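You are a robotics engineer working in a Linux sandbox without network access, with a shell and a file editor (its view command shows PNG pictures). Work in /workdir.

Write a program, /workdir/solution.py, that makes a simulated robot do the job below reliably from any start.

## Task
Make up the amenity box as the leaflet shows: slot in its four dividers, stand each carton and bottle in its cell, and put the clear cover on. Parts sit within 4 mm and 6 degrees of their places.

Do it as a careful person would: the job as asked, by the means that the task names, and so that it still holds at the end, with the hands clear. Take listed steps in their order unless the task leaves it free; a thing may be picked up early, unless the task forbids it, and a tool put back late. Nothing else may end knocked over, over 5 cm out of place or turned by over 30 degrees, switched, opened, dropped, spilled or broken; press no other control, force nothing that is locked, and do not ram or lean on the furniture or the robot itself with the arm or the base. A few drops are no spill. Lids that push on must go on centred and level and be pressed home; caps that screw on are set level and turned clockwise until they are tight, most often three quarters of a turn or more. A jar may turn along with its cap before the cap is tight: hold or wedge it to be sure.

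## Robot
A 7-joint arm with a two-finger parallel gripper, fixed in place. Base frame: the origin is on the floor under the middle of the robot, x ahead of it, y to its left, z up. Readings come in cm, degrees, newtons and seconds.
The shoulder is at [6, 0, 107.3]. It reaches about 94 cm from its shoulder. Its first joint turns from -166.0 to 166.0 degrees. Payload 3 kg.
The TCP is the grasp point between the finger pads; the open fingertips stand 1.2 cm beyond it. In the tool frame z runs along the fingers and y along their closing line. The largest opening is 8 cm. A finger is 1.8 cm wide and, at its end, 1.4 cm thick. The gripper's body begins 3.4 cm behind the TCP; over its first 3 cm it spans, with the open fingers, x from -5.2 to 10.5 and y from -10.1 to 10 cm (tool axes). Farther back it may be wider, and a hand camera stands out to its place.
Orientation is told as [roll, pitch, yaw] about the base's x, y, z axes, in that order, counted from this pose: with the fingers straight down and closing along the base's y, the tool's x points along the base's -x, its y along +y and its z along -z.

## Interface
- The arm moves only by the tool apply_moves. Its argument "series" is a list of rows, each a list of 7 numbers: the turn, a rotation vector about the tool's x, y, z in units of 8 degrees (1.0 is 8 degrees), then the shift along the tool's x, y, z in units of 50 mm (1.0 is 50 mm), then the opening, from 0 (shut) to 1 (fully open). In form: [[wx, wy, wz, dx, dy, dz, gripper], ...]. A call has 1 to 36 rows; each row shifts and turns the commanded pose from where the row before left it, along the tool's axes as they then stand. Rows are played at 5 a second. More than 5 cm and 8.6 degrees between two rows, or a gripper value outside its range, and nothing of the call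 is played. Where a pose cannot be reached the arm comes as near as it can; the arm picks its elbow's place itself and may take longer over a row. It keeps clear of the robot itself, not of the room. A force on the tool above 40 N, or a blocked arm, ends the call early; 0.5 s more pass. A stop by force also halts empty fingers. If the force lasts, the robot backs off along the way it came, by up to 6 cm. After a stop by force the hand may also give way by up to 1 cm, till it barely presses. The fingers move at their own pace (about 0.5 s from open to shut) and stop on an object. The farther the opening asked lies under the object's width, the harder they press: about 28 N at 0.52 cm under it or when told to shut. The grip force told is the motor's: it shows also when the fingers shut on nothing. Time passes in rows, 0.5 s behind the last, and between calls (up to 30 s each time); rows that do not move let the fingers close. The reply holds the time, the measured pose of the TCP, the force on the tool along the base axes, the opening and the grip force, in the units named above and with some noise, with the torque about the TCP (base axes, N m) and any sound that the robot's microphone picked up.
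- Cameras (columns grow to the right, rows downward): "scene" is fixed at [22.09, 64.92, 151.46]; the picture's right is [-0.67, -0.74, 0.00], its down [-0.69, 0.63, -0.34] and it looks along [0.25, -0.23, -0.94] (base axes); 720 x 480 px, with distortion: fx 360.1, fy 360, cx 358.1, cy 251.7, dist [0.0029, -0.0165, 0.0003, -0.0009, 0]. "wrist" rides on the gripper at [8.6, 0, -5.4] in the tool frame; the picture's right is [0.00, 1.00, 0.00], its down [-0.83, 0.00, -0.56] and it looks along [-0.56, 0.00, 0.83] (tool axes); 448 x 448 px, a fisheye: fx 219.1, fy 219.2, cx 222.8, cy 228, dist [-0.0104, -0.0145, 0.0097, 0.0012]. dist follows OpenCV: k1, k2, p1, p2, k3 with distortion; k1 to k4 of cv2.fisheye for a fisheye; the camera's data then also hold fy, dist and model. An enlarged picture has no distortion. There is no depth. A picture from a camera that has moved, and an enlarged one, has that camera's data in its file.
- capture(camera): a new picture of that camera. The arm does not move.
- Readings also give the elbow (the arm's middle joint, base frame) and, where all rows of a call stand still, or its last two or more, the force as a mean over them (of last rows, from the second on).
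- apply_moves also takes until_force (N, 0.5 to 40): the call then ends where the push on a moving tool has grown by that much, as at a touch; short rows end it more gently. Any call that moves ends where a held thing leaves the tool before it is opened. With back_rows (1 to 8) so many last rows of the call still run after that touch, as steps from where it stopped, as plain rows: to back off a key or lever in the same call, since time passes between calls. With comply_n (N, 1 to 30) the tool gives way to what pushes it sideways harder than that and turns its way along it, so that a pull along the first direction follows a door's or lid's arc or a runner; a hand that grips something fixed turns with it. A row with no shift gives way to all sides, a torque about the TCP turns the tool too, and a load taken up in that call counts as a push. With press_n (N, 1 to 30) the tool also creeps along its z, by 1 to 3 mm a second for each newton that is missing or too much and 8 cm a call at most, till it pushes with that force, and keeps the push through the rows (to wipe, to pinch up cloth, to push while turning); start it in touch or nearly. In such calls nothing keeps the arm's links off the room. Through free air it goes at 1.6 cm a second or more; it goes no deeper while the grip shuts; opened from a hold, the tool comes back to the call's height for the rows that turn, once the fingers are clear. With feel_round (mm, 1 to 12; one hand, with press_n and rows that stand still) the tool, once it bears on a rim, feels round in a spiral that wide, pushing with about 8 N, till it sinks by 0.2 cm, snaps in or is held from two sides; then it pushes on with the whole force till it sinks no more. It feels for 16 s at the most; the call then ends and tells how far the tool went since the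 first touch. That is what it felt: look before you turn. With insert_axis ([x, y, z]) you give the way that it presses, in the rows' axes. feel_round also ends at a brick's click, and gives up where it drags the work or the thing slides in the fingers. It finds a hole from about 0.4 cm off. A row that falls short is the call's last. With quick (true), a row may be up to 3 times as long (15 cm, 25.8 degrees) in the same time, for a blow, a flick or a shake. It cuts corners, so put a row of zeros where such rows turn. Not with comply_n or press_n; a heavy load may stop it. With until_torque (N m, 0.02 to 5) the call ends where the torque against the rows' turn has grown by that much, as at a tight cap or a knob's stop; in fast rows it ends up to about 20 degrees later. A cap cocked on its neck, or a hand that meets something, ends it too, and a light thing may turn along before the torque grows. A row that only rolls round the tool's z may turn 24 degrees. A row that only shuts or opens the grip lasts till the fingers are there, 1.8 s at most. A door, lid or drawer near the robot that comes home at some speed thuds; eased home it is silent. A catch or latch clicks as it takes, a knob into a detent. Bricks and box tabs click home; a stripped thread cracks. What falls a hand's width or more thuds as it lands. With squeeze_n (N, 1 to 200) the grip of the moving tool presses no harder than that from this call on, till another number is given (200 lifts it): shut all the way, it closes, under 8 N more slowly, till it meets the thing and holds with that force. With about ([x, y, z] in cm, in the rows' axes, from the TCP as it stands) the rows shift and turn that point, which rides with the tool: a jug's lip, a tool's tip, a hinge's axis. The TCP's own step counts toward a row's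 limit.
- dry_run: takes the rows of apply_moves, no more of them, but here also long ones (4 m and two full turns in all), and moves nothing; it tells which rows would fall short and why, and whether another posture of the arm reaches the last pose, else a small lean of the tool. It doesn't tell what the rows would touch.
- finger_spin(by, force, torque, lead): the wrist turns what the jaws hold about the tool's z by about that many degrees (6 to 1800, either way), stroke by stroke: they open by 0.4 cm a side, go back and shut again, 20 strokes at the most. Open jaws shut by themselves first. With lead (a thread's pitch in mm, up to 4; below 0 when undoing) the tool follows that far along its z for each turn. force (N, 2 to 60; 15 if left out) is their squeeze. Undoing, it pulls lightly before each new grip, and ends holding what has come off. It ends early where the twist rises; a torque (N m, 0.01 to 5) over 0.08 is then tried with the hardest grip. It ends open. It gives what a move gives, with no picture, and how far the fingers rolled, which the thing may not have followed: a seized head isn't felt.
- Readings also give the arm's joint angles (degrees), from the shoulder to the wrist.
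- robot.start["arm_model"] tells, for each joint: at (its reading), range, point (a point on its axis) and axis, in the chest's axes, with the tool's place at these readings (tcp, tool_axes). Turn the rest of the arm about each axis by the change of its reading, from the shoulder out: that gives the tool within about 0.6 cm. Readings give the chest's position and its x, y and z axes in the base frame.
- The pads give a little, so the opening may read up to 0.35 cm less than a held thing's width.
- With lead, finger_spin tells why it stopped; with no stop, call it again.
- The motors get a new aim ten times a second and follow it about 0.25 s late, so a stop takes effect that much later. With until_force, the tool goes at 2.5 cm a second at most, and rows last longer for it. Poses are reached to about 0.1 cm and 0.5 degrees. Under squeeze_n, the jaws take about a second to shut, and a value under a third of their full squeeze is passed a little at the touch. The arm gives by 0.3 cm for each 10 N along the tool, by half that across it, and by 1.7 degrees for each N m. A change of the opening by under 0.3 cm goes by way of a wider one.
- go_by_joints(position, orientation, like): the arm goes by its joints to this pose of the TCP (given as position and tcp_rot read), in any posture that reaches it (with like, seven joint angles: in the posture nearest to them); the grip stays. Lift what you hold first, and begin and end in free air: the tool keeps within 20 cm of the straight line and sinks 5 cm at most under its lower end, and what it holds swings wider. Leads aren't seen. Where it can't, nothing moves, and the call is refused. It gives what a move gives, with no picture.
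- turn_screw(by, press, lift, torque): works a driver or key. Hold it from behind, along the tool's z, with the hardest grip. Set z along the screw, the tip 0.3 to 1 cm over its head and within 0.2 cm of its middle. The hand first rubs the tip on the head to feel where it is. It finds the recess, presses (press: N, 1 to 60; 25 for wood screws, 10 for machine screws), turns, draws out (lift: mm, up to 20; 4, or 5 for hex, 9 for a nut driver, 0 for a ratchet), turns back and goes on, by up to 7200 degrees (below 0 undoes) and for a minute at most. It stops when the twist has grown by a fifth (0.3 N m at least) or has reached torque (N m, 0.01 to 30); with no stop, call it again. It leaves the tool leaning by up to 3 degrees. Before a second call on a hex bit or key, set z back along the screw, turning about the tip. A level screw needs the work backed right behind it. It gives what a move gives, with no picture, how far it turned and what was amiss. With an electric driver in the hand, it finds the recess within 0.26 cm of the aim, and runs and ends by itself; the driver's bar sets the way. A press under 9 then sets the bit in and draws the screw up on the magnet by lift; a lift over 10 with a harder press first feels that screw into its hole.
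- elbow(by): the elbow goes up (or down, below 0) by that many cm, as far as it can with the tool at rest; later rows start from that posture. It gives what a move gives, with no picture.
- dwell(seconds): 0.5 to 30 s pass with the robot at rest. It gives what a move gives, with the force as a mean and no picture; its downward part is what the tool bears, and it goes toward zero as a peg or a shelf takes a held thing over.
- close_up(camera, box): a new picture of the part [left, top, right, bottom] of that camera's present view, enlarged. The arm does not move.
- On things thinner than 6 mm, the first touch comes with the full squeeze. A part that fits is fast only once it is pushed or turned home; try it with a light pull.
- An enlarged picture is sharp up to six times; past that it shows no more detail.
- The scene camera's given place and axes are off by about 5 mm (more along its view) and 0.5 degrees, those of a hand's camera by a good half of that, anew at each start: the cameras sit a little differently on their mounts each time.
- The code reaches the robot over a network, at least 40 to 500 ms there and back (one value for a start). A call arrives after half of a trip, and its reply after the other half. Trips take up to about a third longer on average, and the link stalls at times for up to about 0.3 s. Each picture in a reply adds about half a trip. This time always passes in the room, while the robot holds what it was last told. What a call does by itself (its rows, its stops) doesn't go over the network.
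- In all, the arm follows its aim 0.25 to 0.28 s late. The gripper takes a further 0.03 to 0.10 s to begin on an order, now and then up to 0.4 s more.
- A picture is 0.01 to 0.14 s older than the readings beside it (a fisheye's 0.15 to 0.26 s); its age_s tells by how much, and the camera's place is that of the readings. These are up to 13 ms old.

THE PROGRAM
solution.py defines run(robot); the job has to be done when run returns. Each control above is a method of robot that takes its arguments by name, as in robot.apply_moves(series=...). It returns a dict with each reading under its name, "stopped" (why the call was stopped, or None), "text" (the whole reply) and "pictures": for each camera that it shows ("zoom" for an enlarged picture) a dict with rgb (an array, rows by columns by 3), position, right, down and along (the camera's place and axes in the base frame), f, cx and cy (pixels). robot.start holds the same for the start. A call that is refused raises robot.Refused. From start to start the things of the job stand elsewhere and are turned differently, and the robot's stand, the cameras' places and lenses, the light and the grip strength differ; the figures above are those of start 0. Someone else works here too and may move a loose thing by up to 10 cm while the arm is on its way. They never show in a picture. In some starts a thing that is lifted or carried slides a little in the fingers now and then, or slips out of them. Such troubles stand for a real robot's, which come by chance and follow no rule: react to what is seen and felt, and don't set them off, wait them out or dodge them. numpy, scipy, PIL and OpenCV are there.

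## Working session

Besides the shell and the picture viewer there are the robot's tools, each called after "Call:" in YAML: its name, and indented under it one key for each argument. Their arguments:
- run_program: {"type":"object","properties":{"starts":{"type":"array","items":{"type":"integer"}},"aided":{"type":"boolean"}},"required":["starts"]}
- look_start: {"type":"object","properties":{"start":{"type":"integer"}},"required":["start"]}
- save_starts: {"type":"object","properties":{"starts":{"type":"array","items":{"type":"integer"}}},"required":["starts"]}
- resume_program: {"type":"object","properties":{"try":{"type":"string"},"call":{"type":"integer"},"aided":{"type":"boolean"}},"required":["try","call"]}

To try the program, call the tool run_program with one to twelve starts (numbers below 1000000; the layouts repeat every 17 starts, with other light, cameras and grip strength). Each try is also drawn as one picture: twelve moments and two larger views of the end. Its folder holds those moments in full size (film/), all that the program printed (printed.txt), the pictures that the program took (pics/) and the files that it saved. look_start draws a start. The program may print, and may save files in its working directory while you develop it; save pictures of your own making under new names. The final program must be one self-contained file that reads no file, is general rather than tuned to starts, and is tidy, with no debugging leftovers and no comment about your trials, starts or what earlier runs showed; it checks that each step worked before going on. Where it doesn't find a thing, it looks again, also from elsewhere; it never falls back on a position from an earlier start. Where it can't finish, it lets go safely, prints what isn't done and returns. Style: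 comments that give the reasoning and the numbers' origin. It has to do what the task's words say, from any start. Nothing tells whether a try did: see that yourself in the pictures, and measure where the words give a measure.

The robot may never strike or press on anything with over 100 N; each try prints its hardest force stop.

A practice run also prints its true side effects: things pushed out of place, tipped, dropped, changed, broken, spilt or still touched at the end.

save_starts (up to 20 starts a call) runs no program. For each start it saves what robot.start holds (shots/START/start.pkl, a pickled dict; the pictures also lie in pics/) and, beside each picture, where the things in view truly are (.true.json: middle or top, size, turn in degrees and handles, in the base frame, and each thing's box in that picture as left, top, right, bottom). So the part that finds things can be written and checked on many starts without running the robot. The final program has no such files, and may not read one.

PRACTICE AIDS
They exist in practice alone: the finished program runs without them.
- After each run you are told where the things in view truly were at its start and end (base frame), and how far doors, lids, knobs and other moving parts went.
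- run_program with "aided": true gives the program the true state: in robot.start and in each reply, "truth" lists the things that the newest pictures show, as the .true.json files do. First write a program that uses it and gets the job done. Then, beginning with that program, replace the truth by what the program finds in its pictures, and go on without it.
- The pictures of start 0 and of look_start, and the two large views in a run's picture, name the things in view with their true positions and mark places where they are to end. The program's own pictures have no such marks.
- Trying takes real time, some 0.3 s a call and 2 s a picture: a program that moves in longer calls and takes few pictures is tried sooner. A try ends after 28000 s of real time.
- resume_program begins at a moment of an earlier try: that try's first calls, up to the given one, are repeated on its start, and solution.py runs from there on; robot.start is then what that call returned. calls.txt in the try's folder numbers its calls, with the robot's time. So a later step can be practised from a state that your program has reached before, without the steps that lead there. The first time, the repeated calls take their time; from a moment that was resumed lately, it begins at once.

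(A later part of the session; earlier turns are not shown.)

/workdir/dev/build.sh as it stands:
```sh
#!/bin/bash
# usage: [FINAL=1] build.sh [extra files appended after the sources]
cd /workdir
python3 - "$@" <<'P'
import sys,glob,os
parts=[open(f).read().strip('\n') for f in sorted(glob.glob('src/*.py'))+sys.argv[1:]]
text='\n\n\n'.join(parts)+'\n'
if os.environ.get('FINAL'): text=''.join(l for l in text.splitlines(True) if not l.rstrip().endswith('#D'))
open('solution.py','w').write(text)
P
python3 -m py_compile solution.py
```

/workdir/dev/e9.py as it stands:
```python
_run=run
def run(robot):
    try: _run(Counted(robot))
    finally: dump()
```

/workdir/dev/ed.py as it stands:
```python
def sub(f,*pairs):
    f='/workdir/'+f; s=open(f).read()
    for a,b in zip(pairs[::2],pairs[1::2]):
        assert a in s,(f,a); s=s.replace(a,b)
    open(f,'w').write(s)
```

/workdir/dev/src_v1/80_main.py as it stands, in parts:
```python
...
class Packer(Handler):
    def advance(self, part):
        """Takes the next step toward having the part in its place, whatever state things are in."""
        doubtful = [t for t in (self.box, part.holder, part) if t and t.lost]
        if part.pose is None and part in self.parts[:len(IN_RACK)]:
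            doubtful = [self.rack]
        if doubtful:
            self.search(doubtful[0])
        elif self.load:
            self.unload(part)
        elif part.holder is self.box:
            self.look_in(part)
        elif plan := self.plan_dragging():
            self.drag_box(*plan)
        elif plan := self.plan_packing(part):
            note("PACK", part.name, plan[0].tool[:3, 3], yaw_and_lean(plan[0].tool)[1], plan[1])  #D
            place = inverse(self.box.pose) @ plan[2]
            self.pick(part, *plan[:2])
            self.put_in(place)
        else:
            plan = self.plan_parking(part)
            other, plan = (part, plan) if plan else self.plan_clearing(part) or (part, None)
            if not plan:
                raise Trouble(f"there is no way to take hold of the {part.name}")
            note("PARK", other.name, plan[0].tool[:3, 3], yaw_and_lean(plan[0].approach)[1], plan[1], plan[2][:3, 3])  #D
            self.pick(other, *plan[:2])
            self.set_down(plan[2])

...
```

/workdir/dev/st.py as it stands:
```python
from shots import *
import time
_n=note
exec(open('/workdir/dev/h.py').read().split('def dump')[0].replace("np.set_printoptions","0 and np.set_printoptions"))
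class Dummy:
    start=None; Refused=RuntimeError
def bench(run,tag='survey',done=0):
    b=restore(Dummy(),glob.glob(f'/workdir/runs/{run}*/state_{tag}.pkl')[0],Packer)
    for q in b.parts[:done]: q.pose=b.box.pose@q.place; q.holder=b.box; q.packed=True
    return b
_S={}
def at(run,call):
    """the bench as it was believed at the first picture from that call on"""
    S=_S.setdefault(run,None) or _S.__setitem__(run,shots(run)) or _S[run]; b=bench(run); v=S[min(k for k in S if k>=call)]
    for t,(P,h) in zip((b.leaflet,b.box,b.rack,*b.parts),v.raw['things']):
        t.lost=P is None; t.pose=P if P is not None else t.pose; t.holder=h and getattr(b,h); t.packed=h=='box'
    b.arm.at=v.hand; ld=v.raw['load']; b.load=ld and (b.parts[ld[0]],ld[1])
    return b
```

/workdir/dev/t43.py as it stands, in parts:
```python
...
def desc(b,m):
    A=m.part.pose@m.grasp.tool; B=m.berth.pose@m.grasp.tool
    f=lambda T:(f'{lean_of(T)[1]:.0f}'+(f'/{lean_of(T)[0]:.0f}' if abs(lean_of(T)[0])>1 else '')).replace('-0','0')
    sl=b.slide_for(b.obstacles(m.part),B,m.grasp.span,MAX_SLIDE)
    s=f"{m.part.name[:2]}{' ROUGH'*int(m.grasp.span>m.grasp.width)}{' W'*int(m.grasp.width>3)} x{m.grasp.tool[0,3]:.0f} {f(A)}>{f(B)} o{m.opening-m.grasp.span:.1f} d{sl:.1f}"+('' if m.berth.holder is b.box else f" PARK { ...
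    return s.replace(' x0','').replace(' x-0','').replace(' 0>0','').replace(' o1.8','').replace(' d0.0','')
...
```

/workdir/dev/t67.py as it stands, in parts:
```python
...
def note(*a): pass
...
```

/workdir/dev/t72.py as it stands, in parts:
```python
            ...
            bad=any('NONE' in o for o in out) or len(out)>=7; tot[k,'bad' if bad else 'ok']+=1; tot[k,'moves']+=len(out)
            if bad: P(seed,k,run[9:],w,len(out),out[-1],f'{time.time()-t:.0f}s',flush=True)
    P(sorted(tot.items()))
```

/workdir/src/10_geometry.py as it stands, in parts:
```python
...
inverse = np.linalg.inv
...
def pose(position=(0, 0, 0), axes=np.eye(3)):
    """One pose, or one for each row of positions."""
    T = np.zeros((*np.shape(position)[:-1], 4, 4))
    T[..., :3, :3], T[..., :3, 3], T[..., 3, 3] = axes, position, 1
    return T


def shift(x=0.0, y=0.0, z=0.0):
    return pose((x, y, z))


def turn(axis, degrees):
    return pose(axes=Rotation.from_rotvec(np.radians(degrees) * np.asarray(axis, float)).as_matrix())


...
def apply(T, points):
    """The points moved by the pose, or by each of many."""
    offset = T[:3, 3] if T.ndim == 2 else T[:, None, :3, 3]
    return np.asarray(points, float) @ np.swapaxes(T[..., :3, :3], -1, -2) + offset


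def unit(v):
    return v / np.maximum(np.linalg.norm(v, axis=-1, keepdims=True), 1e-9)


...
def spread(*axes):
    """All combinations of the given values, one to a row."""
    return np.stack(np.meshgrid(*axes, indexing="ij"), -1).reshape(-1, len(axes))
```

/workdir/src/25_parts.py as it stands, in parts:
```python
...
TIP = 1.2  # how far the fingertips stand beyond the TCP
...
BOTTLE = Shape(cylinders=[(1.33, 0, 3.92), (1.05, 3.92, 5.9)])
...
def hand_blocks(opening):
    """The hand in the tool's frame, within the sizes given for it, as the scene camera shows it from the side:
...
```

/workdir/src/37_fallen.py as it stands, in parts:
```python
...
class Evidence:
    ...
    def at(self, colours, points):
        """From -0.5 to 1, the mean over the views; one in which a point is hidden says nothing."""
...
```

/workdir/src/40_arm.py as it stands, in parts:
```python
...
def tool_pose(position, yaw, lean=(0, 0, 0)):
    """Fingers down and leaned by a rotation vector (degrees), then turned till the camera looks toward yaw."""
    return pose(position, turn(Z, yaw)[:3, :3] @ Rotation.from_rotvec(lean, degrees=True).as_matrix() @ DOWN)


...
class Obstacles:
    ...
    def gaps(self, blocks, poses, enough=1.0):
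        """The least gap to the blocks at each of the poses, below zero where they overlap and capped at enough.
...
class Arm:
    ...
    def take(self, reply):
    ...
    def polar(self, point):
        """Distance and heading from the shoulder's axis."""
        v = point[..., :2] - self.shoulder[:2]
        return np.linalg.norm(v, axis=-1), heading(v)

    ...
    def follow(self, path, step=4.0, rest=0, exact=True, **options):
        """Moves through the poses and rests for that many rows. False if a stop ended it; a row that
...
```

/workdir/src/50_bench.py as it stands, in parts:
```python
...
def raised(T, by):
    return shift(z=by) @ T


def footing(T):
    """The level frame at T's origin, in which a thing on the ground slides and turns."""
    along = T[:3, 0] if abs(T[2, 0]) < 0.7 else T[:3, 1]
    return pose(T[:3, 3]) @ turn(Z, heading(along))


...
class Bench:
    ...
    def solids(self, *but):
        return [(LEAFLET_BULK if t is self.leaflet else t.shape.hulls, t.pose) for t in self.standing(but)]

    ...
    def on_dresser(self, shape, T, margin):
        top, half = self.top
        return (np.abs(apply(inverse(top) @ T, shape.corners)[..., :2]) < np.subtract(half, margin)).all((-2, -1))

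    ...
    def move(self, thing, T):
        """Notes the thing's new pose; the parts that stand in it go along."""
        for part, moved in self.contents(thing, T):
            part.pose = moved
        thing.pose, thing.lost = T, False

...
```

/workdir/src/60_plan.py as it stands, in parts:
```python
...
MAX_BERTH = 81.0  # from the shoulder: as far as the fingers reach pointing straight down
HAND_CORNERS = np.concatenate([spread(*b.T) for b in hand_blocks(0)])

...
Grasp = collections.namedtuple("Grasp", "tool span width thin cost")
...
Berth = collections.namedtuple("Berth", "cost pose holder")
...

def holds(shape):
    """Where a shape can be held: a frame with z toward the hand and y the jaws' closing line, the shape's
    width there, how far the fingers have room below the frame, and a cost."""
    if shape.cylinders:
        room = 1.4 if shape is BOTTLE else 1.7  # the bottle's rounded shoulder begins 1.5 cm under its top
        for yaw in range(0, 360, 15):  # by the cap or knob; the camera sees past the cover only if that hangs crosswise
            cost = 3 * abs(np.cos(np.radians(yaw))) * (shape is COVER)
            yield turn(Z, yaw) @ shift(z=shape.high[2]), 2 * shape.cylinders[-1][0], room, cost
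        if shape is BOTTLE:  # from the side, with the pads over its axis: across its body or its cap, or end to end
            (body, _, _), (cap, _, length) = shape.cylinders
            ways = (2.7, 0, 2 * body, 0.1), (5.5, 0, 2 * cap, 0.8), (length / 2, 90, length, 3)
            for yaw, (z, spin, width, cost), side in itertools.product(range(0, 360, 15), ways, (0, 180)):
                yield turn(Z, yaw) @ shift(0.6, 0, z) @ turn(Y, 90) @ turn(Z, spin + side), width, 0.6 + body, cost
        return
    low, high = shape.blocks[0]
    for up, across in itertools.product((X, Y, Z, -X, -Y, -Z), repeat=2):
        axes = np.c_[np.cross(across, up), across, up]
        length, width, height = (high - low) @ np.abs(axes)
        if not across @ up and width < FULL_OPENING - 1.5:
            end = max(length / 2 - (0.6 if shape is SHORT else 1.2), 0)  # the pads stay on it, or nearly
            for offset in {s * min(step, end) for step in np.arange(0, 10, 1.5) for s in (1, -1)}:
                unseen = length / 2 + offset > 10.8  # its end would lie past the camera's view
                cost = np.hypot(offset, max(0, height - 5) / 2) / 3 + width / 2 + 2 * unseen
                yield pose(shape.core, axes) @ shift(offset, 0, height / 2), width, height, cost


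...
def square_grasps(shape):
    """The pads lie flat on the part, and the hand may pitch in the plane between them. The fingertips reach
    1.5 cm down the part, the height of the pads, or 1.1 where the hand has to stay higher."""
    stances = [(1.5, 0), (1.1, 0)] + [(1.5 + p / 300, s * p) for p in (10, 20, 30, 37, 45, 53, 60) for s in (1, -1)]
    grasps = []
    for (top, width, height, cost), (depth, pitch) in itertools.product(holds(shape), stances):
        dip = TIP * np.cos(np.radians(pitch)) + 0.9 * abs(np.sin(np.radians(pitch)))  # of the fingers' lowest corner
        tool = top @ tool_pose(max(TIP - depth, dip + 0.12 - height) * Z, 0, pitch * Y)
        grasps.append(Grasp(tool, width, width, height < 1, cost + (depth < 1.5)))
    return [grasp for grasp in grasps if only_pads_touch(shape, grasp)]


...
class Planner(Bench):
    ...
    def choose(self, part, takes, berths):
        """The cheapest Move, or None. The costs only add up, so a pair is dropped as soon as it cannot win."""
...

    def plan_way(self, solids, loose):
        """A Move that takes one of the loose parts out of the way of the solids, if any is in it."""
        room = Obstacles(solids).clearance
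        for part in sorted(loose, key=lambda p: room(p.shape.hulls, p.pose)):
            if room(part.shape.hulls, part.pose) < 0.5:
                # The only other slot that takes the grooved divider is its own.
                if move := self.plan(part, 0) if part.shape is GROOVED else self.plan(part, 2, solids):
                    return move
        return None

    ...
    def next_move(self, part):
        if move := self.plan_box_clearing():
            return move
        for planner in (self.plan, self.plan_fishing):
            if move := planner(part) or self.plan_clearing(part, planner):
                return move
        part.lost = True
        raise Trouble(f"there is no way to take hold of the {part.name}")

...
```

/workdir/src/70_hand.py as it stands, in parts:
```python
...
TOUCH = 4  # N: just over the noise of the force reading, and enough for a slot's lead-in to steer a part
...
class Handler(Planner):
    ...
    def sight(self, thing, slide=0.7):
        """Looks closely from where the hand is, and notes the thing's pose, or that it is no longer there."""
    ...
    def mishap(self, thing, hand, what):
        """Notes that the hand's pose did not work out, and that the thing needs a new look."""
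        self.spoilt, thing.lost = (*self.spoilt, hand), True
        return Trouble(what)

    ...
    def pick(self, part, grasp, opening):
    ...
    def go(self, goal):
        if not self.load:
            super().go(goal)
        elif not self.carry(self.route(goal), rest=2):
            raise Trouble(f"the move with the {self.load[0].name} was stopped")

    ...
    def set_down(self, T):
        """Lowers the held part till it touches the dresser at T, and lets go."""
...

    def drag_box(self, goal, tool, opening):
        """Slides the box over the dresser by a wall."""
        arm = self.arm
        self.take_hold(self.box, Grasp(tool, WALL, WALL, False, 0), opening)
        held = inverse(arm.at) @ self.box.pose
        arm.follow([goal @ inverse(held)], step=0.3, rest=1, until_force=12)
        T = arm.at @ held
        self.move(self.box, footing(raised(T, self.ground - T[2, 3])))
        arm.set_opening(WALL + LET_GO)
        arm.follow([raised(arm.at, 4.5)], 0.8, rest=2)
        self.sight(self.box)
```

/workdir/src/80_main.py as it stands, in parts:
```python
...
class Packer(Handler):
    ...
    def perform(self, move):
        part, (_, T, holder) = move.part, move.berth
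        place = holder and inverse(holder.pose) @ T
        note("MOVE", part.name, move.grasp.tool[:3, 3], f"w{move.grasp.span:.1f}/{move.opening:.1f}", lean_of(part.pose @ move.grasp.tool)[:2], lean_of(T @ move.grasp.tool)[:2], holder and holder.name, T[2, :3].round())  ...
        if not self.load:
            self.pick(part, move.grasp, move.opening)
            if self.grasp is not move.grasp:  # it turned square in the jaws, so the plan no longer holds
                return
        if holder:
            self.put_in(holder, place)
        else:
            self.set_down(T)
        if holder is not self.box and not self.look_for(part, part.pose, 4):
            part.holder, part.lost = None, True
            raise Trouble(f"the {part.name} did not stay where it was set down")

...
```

```bash
cd /workdir/dev; cat > /tmp/p.py <<'E'
from ed import sub
sub('src/60_plan.py',
'''HAND_CORNERS = np''','''FRICTION = 0.5  # of a part on the dresser: the most pull that it took to slide one, over the press on it
HAND_CORNERS = np''',
'''def holds(shape):''','''def dip(pitch):
    """How far the fingers' lowest corner lies under the TCP, with the hand pitched."""
    return TIP * np.cos(np.radians(pitch)) + 0.9 * abs(np.sin(np.radians(pitch)))


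def holds(shape):''',
'''        dip = TIP * np.cos(np.radians(pitch)) + 0.9 * abs(np.sin(np.radians(pitch)))  # of the fingers' lowest corner
        tool = top @ tool_pose(max(TIP - depth, dip + 0.12 - height) * Z, 0, pitch * Y)
''','''        tool = top @ tool_pose(max(TIP - depth, dip(pitch) + 0.12 - height) * Z, 0, pitch * Y)
''',
'''    def plan_way(self, solids, loose):''','''    def slides(self, part):
        """The berths that the part can slide to in a straight line, and that are nearer or roomier; the best first."""
        pulls = np.array([length * turn(Z, yaw)[:3, 0] for length in (3, 6, 9) for yaw in range(0, 360, 10)])
        poses = pose(pulls[:, None] * np.linspace(0, 1, 7)[:, None]) @ part.pose
        rooms = Obstacles(self.solids(part)).gaps(part.shape.hulls, poses, 6).reshape(len(pulls), -1)
        costs = np.maximum(self.arm.polar(poses[..., :3, 3])[0], 75) - rooms
        free = (rooms[:, 1:].min(1) > min(rooms[0, 0] - 0.05, 0.5)) & self.on_dresser(part.shape, poses[:, -1], 0.5)
        berths = [Berth(cost, T, None) for cost, T in zip(costs[free, -1], poses[free, -1]) if cost < costs[0, 0] - 1.5]
        return sorted(berths, key=lambda berth: berth.cost)

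    def plan_sliding(self, part):
        """A Move that slides a block which cannot be taken where it is, with the shut fingertips pressed on its top.
        That counts as a grasp of no width."""
        if part.shape is BOTTLE or part.holder or np.abs(part.pose[2, :3]).max() < 0.99:
            return None
        middle = footing(part.pose @ shift(*part.shape.core))
        half = np.abs(inverse(middle) @ part.pose)[:3, :3] @ np.ptp(part.shape.blocks[0], axis=0) / 2
        spots = spread(*[np.linspace(-1, 1, 1 + 2 * int(size / 1.3)) * max(0, size - 1) for size in half[:2]], half[2:])
        stances = [tool_pose(dip(pitch) * Z, yaw, pitch * Y) for yaw in range(0, 360, 20) for pitch in range(-45, 46, 15)]
        hands = (middle @ pose(spots)[:, None] @ stances).reshape(-1, 4, 4)
        hands = hands[Obstacles([(part.shape.hulls, part.pose)]).gaps(hand_blocks(0), raised(hands, 0.5)) > 0.45]
        takes = self.takes(part, [Grasp(inverse(part.pose) @ T, 0, 0, True, 0) for T in hands], count=len(hands))
        for berth in self.slides(part):
            # Press and pull together point at the dresser ahead of the fingertips; past the part's edge, it would tip.
            ahead = pose(FRICTION * 2 * half[2] * unit(berth.pose[:3, 3] - part.pose[:3, 3]))
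            frame = inverse(middle) @ ahead @ part.pose
            steady = [take for take in takes if (np.abs(apply(frame @ take[1].tool, TIP * Z)) < half - 0.3)[:2].all()]
            if move := self.choose(part, steady, [berth]):
                return move
        return None

    def plan_way(self, solids, loose):''',
'''(self.plan, self.plan_fishing):''','''(self.plan, self.plan_fishing, self.plan_sliding):''')
sub('src/70_hand.py',
'''    def drag_box(self, goal''','''    def slide(self, part, tool, T):
        """Presses the shut fingertips on the part, and draws it over the dresser to T."""
        arm, pull = self.arm, T @ inverse(part.pose)
        arm.grip = 0.0
        self.go(raised(part.pose @ tool, 4.2))
        self.sight(part)
        goal = part.pose @ tool
        if arm.follow([raised(goal, 1.0)], 0.4, rest=1, until_force=TOUCH):
            arm.follow([raised(goal, -0.4)], 0.1, until_force=TOUCH - 1)
        note("touch", (arm.at - goal)[:3, 3] * 10, arm.force)  #D
        if abs(arm.at[2, 3] - goal[2, 3]) > 0.3:
            arm.follow([raised(goal, 4.2)], 0.8)
            raise self.mishap(part, goal, f"the fingertips did not come down on the {part.name}")
        pressed = raised(arm.at, -0.2)  # the arm gives that much under about 5 N
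        arm.follow([pressed, pressed, pull @ pressed], 0.3, until_force=15)
        note("slid", (arm.at - pull @ pressed)[:3, 3] * 10, arm.force)  #D
        part.pose = pose(arm.at[:3, 3] * [1, 1, 0] - goal[:3, 3] * [1, 1, 0]) @ part.pose
        arm.follow([raised(arm.at, 4.2)], 0.8)

    def drag_box(self, goal''')
sub('src/80_main.py',
'''        if not self.load:
            self.pick(part''','''        if not self.load and move.grasp.span:
            self.pick(part''',
'''        else:
            self.set_down(T)
''','''        elif self.load:
            self.set_down(T)
        else:
            self.slide(part, move.grasp.tool, T)
''')
E
PYTHONPATH=. python3 /tmp/p.py; sed -i "s/{' ROUGH'\*int/{' SLIDE'*int(not m.grasp.span)}{' ROUGH'*int/" t43.py
export OMP_NUM_THREADS=1; (FAR=89 timeout 560 python3 t81.py 0/2 0-24 4 5 6 10 > /tmp/a.txt 2>&1 &) ; FAR=89 timeout 560 python3 t81.py 1/2 0-24 4 5 6 10 > /tmp/b.txt 2>&1; sleep 15; cat /tmp/a.txt /tmp/b.txt | sort -k2,2n -k4,4 | cut -c1-210 | sed 's/box.*up\[[^]]*\]//'
```

```text
[((4, 'bad'), 7), ((4, 'moves'), 21), ((4, 'ok'), 5), ((5, 'bad'), 8), ((5, 'moves'), 17), ((5, 'ok'), 4), ((6, 'bad'), 4), ((6, 'moves'), 16), ((6, 'ok'), 8), ((10, 'moves'), 17), ((10, 'ok'), 12)]
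17 4 392 r89 wall6 leaf[26.  5.]  ['se PARK 8 ', 'bl ROUGH x-5 0/-33>0/-33 PARK 36 ', 'bl d0.9'] 19s
23 4 392 r90 wall7 leaf[32.  4.]  ['gr x-2 PARK 6 ', 'se PARK 5 ', 'bl ROUGH x4 -1/-33>-1/-33 PARK 38 ', 'bl d0.9'] 32s
6 4 392 r90 wall7 leaf[31.  5.]  ['gr x-2 PARK 23 ', 'bl ROUGH x8 -13/-32>-13/-32 PARK 30 ', 'bl d0.9'] 17s
10 4 392 r91 wall10 leaf[40.  2.]  ['bl ROUGH x7 27/-11>27/-11 PARK 32 ', 'bl d0.9'] 3s
14 4 392 r91 wall10 leaf[40.  2.]  ['bl ROUGH x6 25/-17>25/-17 PARK 31 ', 'bl d0.9'] 4s
18 4 392 r91 wall10 leaf[40.  2.]  ['bl ROUGH x5 26/-27>26/-27 PARK 29 ', 'bl d0.9'] 4s
2 4 392 r91 wall6 leaf[28.  6.]  ['bl NONE'] 15s
20 4 392 r91 wall9 leaf[41.  2.]  ['se PARK 8 ', 'bl ROUGH x8 11/-30>11/-30 PARK 31 ', 'bl d0.9'] 15s
21 4 392 r91 wall10 leaf[41.  2.]  ['bl ROUGH x8 21/-10>21/-10 PARK 29 ', 'bl d0.9'] 5s
4 4 392 r91 wall6 leaf[32.  5.]  ['bl NONE'] 12s
12 4 392 r92 wall5 leaf[31.  6.]  ['bl NONE'] 10s
15 4 392 r92 wall10 leaf[42.  2.]  ['se PARK 11 ', 'bl NONE'] 24s
3 4 392 r92 wall8 leaf[41.  3.]  ['bl ROUGH x8 28/-7>28/-7 PARK 33 ', 'bl d0.9'] 4s
16 4 392 r93 wall10 leaf[44.  2.]  ['bl ROUGH x8 -23/30>-23/30 PARK 28 ', 'bl d0.9'] 3s
11 4 392 r94 wall8 leaf[43.  4.]  ['bl ROUGH x9 -27/23>-27/23 PARK 31 ', 'bl d0.9'] 4s
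1 4 392 r95 wall4 leaf[36.  8.]  ['bl NONE'] 12s
8 4 392 r95 wall3 leaf[31.  9.]  ['bl NONE'] 11s
13 4 392 r96 wall5 leaf[42.  7.]  ['bl NONE'] 9s
5 4 392 r96 wall5 leaf[43.  7.]  ['bl NONE'] 12s
7 4 392 r96 wall4 leaf[40.  7.]  ['bl NONE'] 12s
9 4 392 r96 wall2 leaf[35.  9.]  ['bl NONE'] 11s
0 4 392 r97 wall4 leaf[43.  7.]  ['bl NONE'] 12s
19 4 392 r97 wall3 leaf[40.  8.]  ['bl NONE'] 11s
10 5 301 r89 wall14 leaf[49. -1.]  ['gr ROUGH x6 26/-11>26/-11 PARK 24 ', 'gr d1.6'] 6s
8 5 210 r89 wall12 leaf[36. -2.]  ['gr ROUGH x8 11/-19>11/-19 PARK 28 ', 'gr d1.6'] 5s
0 5 210 r90 wall8 leaf[24.  2.]  ['gr NONE'] 12s
1 5 210 r90 wall11 leaf[34. -1.]  ['gr ROUGH x7 10/-22>10/-22 PARK 30 ', 'gr d1.6'] 5s
11 5 210 r90 wall10 leaf[29.  1.]  ['gr SLIDE x-6 45>45 PARK 9 ', 'gr ROUGH x3 -8/-19>-8/-19 d0.1 PARK 19 ', 'gr d1.6'] 17s
18 5 301 r90 wall11 leaf[47.  1.]  ['gr ROUGH x5 23/-19>23/-19 PARK 26 ', 'gr d1.6'] 5s
21 5 210 r90 wall13 leaf[38. -2.]  ['gr ROUGH x7 2/-29>2/-29 PARK 28 ', 'gr d1.6'] 5s
23 5 210 r90 wall10 leaf[31.  1.]  ['gr ROUGH x5 1/-31>1/-31 PARK 32 ', 'gr d1.6'] 6s
19 5 210 r92 wall8 leaf[29.  3.]  ['gr NONE'] 10s
20 5 301 r92 wall8 leaf[45.  4.]  ['gr ROUGH x6 -31/7>-31/7 PARK 28 ', 'gr d1.6'] 5s
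3 5 210 r92 wall8 leaf[32.  2.]  ['gr NONE'] 11s
4 5 301 r92 wall8 leaf[46.  4.]  ['gr ROUGH x5 29/-17>29/-17 PARK 29 ', 'gr d1.6'] 5s
7 5 210 r92 wall7 leaf[29.  3.]  ['gr NONE'] 11s
9 5 210 r92 wall9 leaf[33.  1.]  ['gr NONE'] 10s
13 5 301 r93 wall5 leaf[43.  7.]  ['gr NONE'] 10s
17 5 210 r93 wall7 leaf[32.  3.]  ['gr NONE'] 9s
2 5 210 r93 wall7 leaf[31.  3.]  ['gr SLIDE x6 45>45 o1.2 PARK 9 ', 'gr ROUGH x8 27/-16>27/-16 PARK 26 ', 'gr d1.6'] 17s
12 5 301 r94 wall4 leaf[42.  8.]  ['ri PARK 19 ', 'gr ROUGH x8 -27/19>-27/19 d0.1 PARK 19 ', 'gr d1.6'] 17s
15 5 301 r94 wall5 leaf[44.  7.]  ['gr NONE'] 10s
16 5 210 r94 wall6 leaf[32.  4.]  ['gr NONE'] 10s
5 5 210 r94 wall7 leaf[34.  3.]  ['gr NONE'] 13s
6 5 301 r94 wall6 leaf[46.  6.]  ['ri PARK 8 ', 'gr ROUGH x8 -23/31>-23/31 PARK 30 ', 'gr d1.6'] 20s
14 5 301 r95 wall3 leaf[41.  9.]  ['gr NONE'] 11s
0 6 305 r89 wall5 leaf[33.  7.]  ['sh ROUGH -33/9>-33/9 PARK 15 ', 'sh d1.1'] 10s
21 6 392 r89 wall14 leaf[46. -2.]  ['sh x-2 30>30 d1.5'] 0s
10 6 305 r90 wall3 leaf[28.  9.]  ['sh NONE'] 13s
11 6 305 r90 wall3 leaf[30.  8.]  ['sh ROUGH -29/23>-29/23 o1.7 PARK 16 ', 'sh d1.1'] 4s
18 6 305 r90 wall3 leaf[25.  9.]  ['sh NONE'] 12s
3 6 305 r90 wall4 leaf[32.  8.]  ['sh ROUGH -35/16>-35/16 o1.7 PARK 16 ', 'sh d1.1'] 7s
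9 6 392 r90 wall13 leaf[45. -1.]  ['sh x-2 37>37 d1.5'] 0s
12 6 392 r91 wall7 leaf[34.  4.]  ['sh x-2 37>37 d1.5'] 0s
13 6 392 r91 wall10 leaf[40.  2.]  ['sh x-2 45>45 d1.5'] 0s
16 6 392 r91 wall11 leaf[44.  1.]  ['sh x-2 45>45 PARK 24 ', 'sh W d0.3'] 2s
17 6 305 r91 wall3 leaf[29.  9.]  ['sh NONE'] 12s
23 6 392 r91 wall11 leaf[44.  1.]  ['sh x-2 45>45 d1.5'] 0s
4 6 305 r91 wall3 leaf[33.  8.]  ['sh ROUGH -40/2>-40/2 PARK 17 ', 'sh d1.1'] 4s
6 6 392 r91 wall11 leaf[44.  1.]  ['sh x-2 45>45 d1.5'] 0s
7 6 305 r91 wall2 leaf[25. 10.]  ['sh NONE'] 11s
8 6 305 r91 wall2 leaf[24. 10.]  ['sh NONE'] 10s
1 6 392 r92 wall8 leaf[38.  4.]  ['sh x-2 45>45 PARK 22 ', 'sh d1.1'] 2s
15 6 305 r92 wall2 leaf[35.  9.]  ['sh NONE'] 11s
2 6 392 r92 wall9 leaf[42.  3.]  ['sh x-2 45>45 PARK 25 ', 'sh W d0.3'] 2s
20 6 305 r92 wall2 leaf[34. 10.]  ['sh NONE'] 10s
14 6 392 r93 wall10 leaf[46.  2.]  ['sh ROUGH x-3 40>40 PARK 26 ', 'sh W d0.3'] 3s
19 6 392 r93 wall10 leaf[45.  2.]  ['sh ROUGH x-4 -38>-38 PARK 23 ', 'sh W d0.3'] 3s
5 6 392 r96 wall7 leaf[46.  5.]  ['sh NONE'] 11s
0 10 162 r89 wall23 leaf[-30. -12.]  ['co -37>-37'] 0s
20 10 303 r89 wall19 leaf[-30.  -7.]  ['co -37>-37'] 0s
3 10 303 r89 wall18 leaf[-27.  -5.]  ['co -37>-37'] 0s
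4 10 303 r89 wall19 leaf[-30.  -7.]  ['co -37>-37'] 0s
7 10 309 r89 wall16 leaf[-30.  -5.]  ['co 37>37'] 0s
1 10 303 r90 wall19 leaf[-31.  -6.]  ['co 45>45'] 0s
12 10 162 r90 wall21 leaf[-30. -10.]  ['co -45>-45'] 0s
14 10 303 r90 wall19 leaf[-31.  -7.]  ['co -37>-37'] 0s
17 10 305 r90 wall19 leaf[-33.  -7.]  ['co 45>45'] 0s
19 10 303 r90 wall18 leaf[-29.  -6.]  ['co -37>-37'] 0s
5 10 303 r90 wall19 leaf[-30.  -7.]  ['co 37>37'] 0s
13 10 303 r91 wall18 leaf[-32.  -6.]  ['co SLIDE x-6 -15>-15 PARK 9 ', 'co -20>-20'] 4s
15 10 162 r91 wall20 leaf[-30.  -9.]  ['co 45>45'] 0s
6 10 310 r91 wall14 leaf[-27.  -3.]  ['co SLIDE x-7 -15>-15 PARK 9 ', 'co -30>-30'] 3s
16 10 162 r92 wall18 leaf[-29.  -7.]  ['co SLIDE x7 -15>-15 PARK 9 ', 'co -30>-30'] 3s
10 10 310 r93 wall13 leaf[-28.  -2.]  ['co SLIDE x-6 -30>-30 PARK 9 ', 'co -37>-37'] 3s
18 10 162 r93 wall18 leaf[-30.  -7.]  ['co SLIDE x6 -30>-30 PARK 9 ', 'co -30>-30'] 2s
2 10 162 r93 wall20 leaf[-32.  -8.]  ['co SLIDE x6 -30>-30 PARK 9 ', 'co -30>-30'] 3s
9 10 303 r93 wall15 leaf[-30.  -3.]  ['co SLIDE x-6 -30>-30 PARK 9 ', 'co -30>-30'] 3s
11 10 310 r94 wall14 leaf[-33.  -3.]  ['co SLIDE x-7 -30>-30 PARK 9 ', 'co -30>-30'] 2s
23 10 310 r94 wall13 leaf[-29.  -1.]  ['co SLIDE x-7 -30>-30 PARK 9 ', 'co -30>-30'] 2s
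21 10 303 r95 wall14 leaf[-33.  -2.]  ['co SLIDE x-7 -30>-30 PARK 9 ', 'co -30>-30'] 2s
8 10 310 r95 wall12 leaf[-29.  -0.]  ['co SLIDE x-7 -30>-30 PARK 9 ', 'co -30>-30'] 2s
```

```bash
cd /workdir/dev; export OMP_NUM_THREADS=1; sed -i 's/if bad: P(seed,k,run\[9:\],w,len(out)/if bad or any("SLIDE" in o for o in out): P(seed,k,run[9:],w,[o for o in out if "SLIDE" in o],len(out)/' t72.py; (timeout 560 python3 t72.py 0/2 0-40 0 1 2 4 5 6 7 8 9 10 > /tmp/a.txt 2>&1 &) ; timeout 560 python3 t72.py 1/2 0-40 0 1 2 4 5 6 7 8 9 10 > /tmp/b.txt 2>&1; sleep 15; cat /tmp/a.txt /tmp/b.txt | sort -k2,2n -k4,4 | cut -c1-410; ps aux | grep t72 | head -3
```

```text
12 0 308 r80 wall18 leaf[ 2. -5.] box[-2.  7.] up[0. 0. 1.] [] 1 pl NONE 57s
2 1 161 r79 wall15 leaf[ 6. -2.] box[-2. 11.] up[ 0.  0. -1.] [] 1 gr NONE 75s
14 4 300 r86 wall10 leaf[26.  3.] box[-24.  22.] up[0. 1. 0.] [] 1 bl NONE 20s
9 8 304 r69 wall20 leaf[13. -8.] box[11.  8.] up[ 0.  0. -1.] [] 1 le NONE 0s
1 8 161 r76 wall17 leaf[ 9. -5.] box[2. 8.] up[1. 0. 0.] [] 1 le NONE 2s
3 9 310 r91 wall11 leaf[38.  0.] box[35. 12.] up[1. 0. 0.] [] 1 ri NONE 0s
agent    13896  0.0  0.0   4320  2664 ?        S    05:52   0:00 grep t72
```

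```bash
cd /workdir; dev/build.sh dev/h.py dev/e9.py; ps aux | grep -c "t72"
```

```text
1
```

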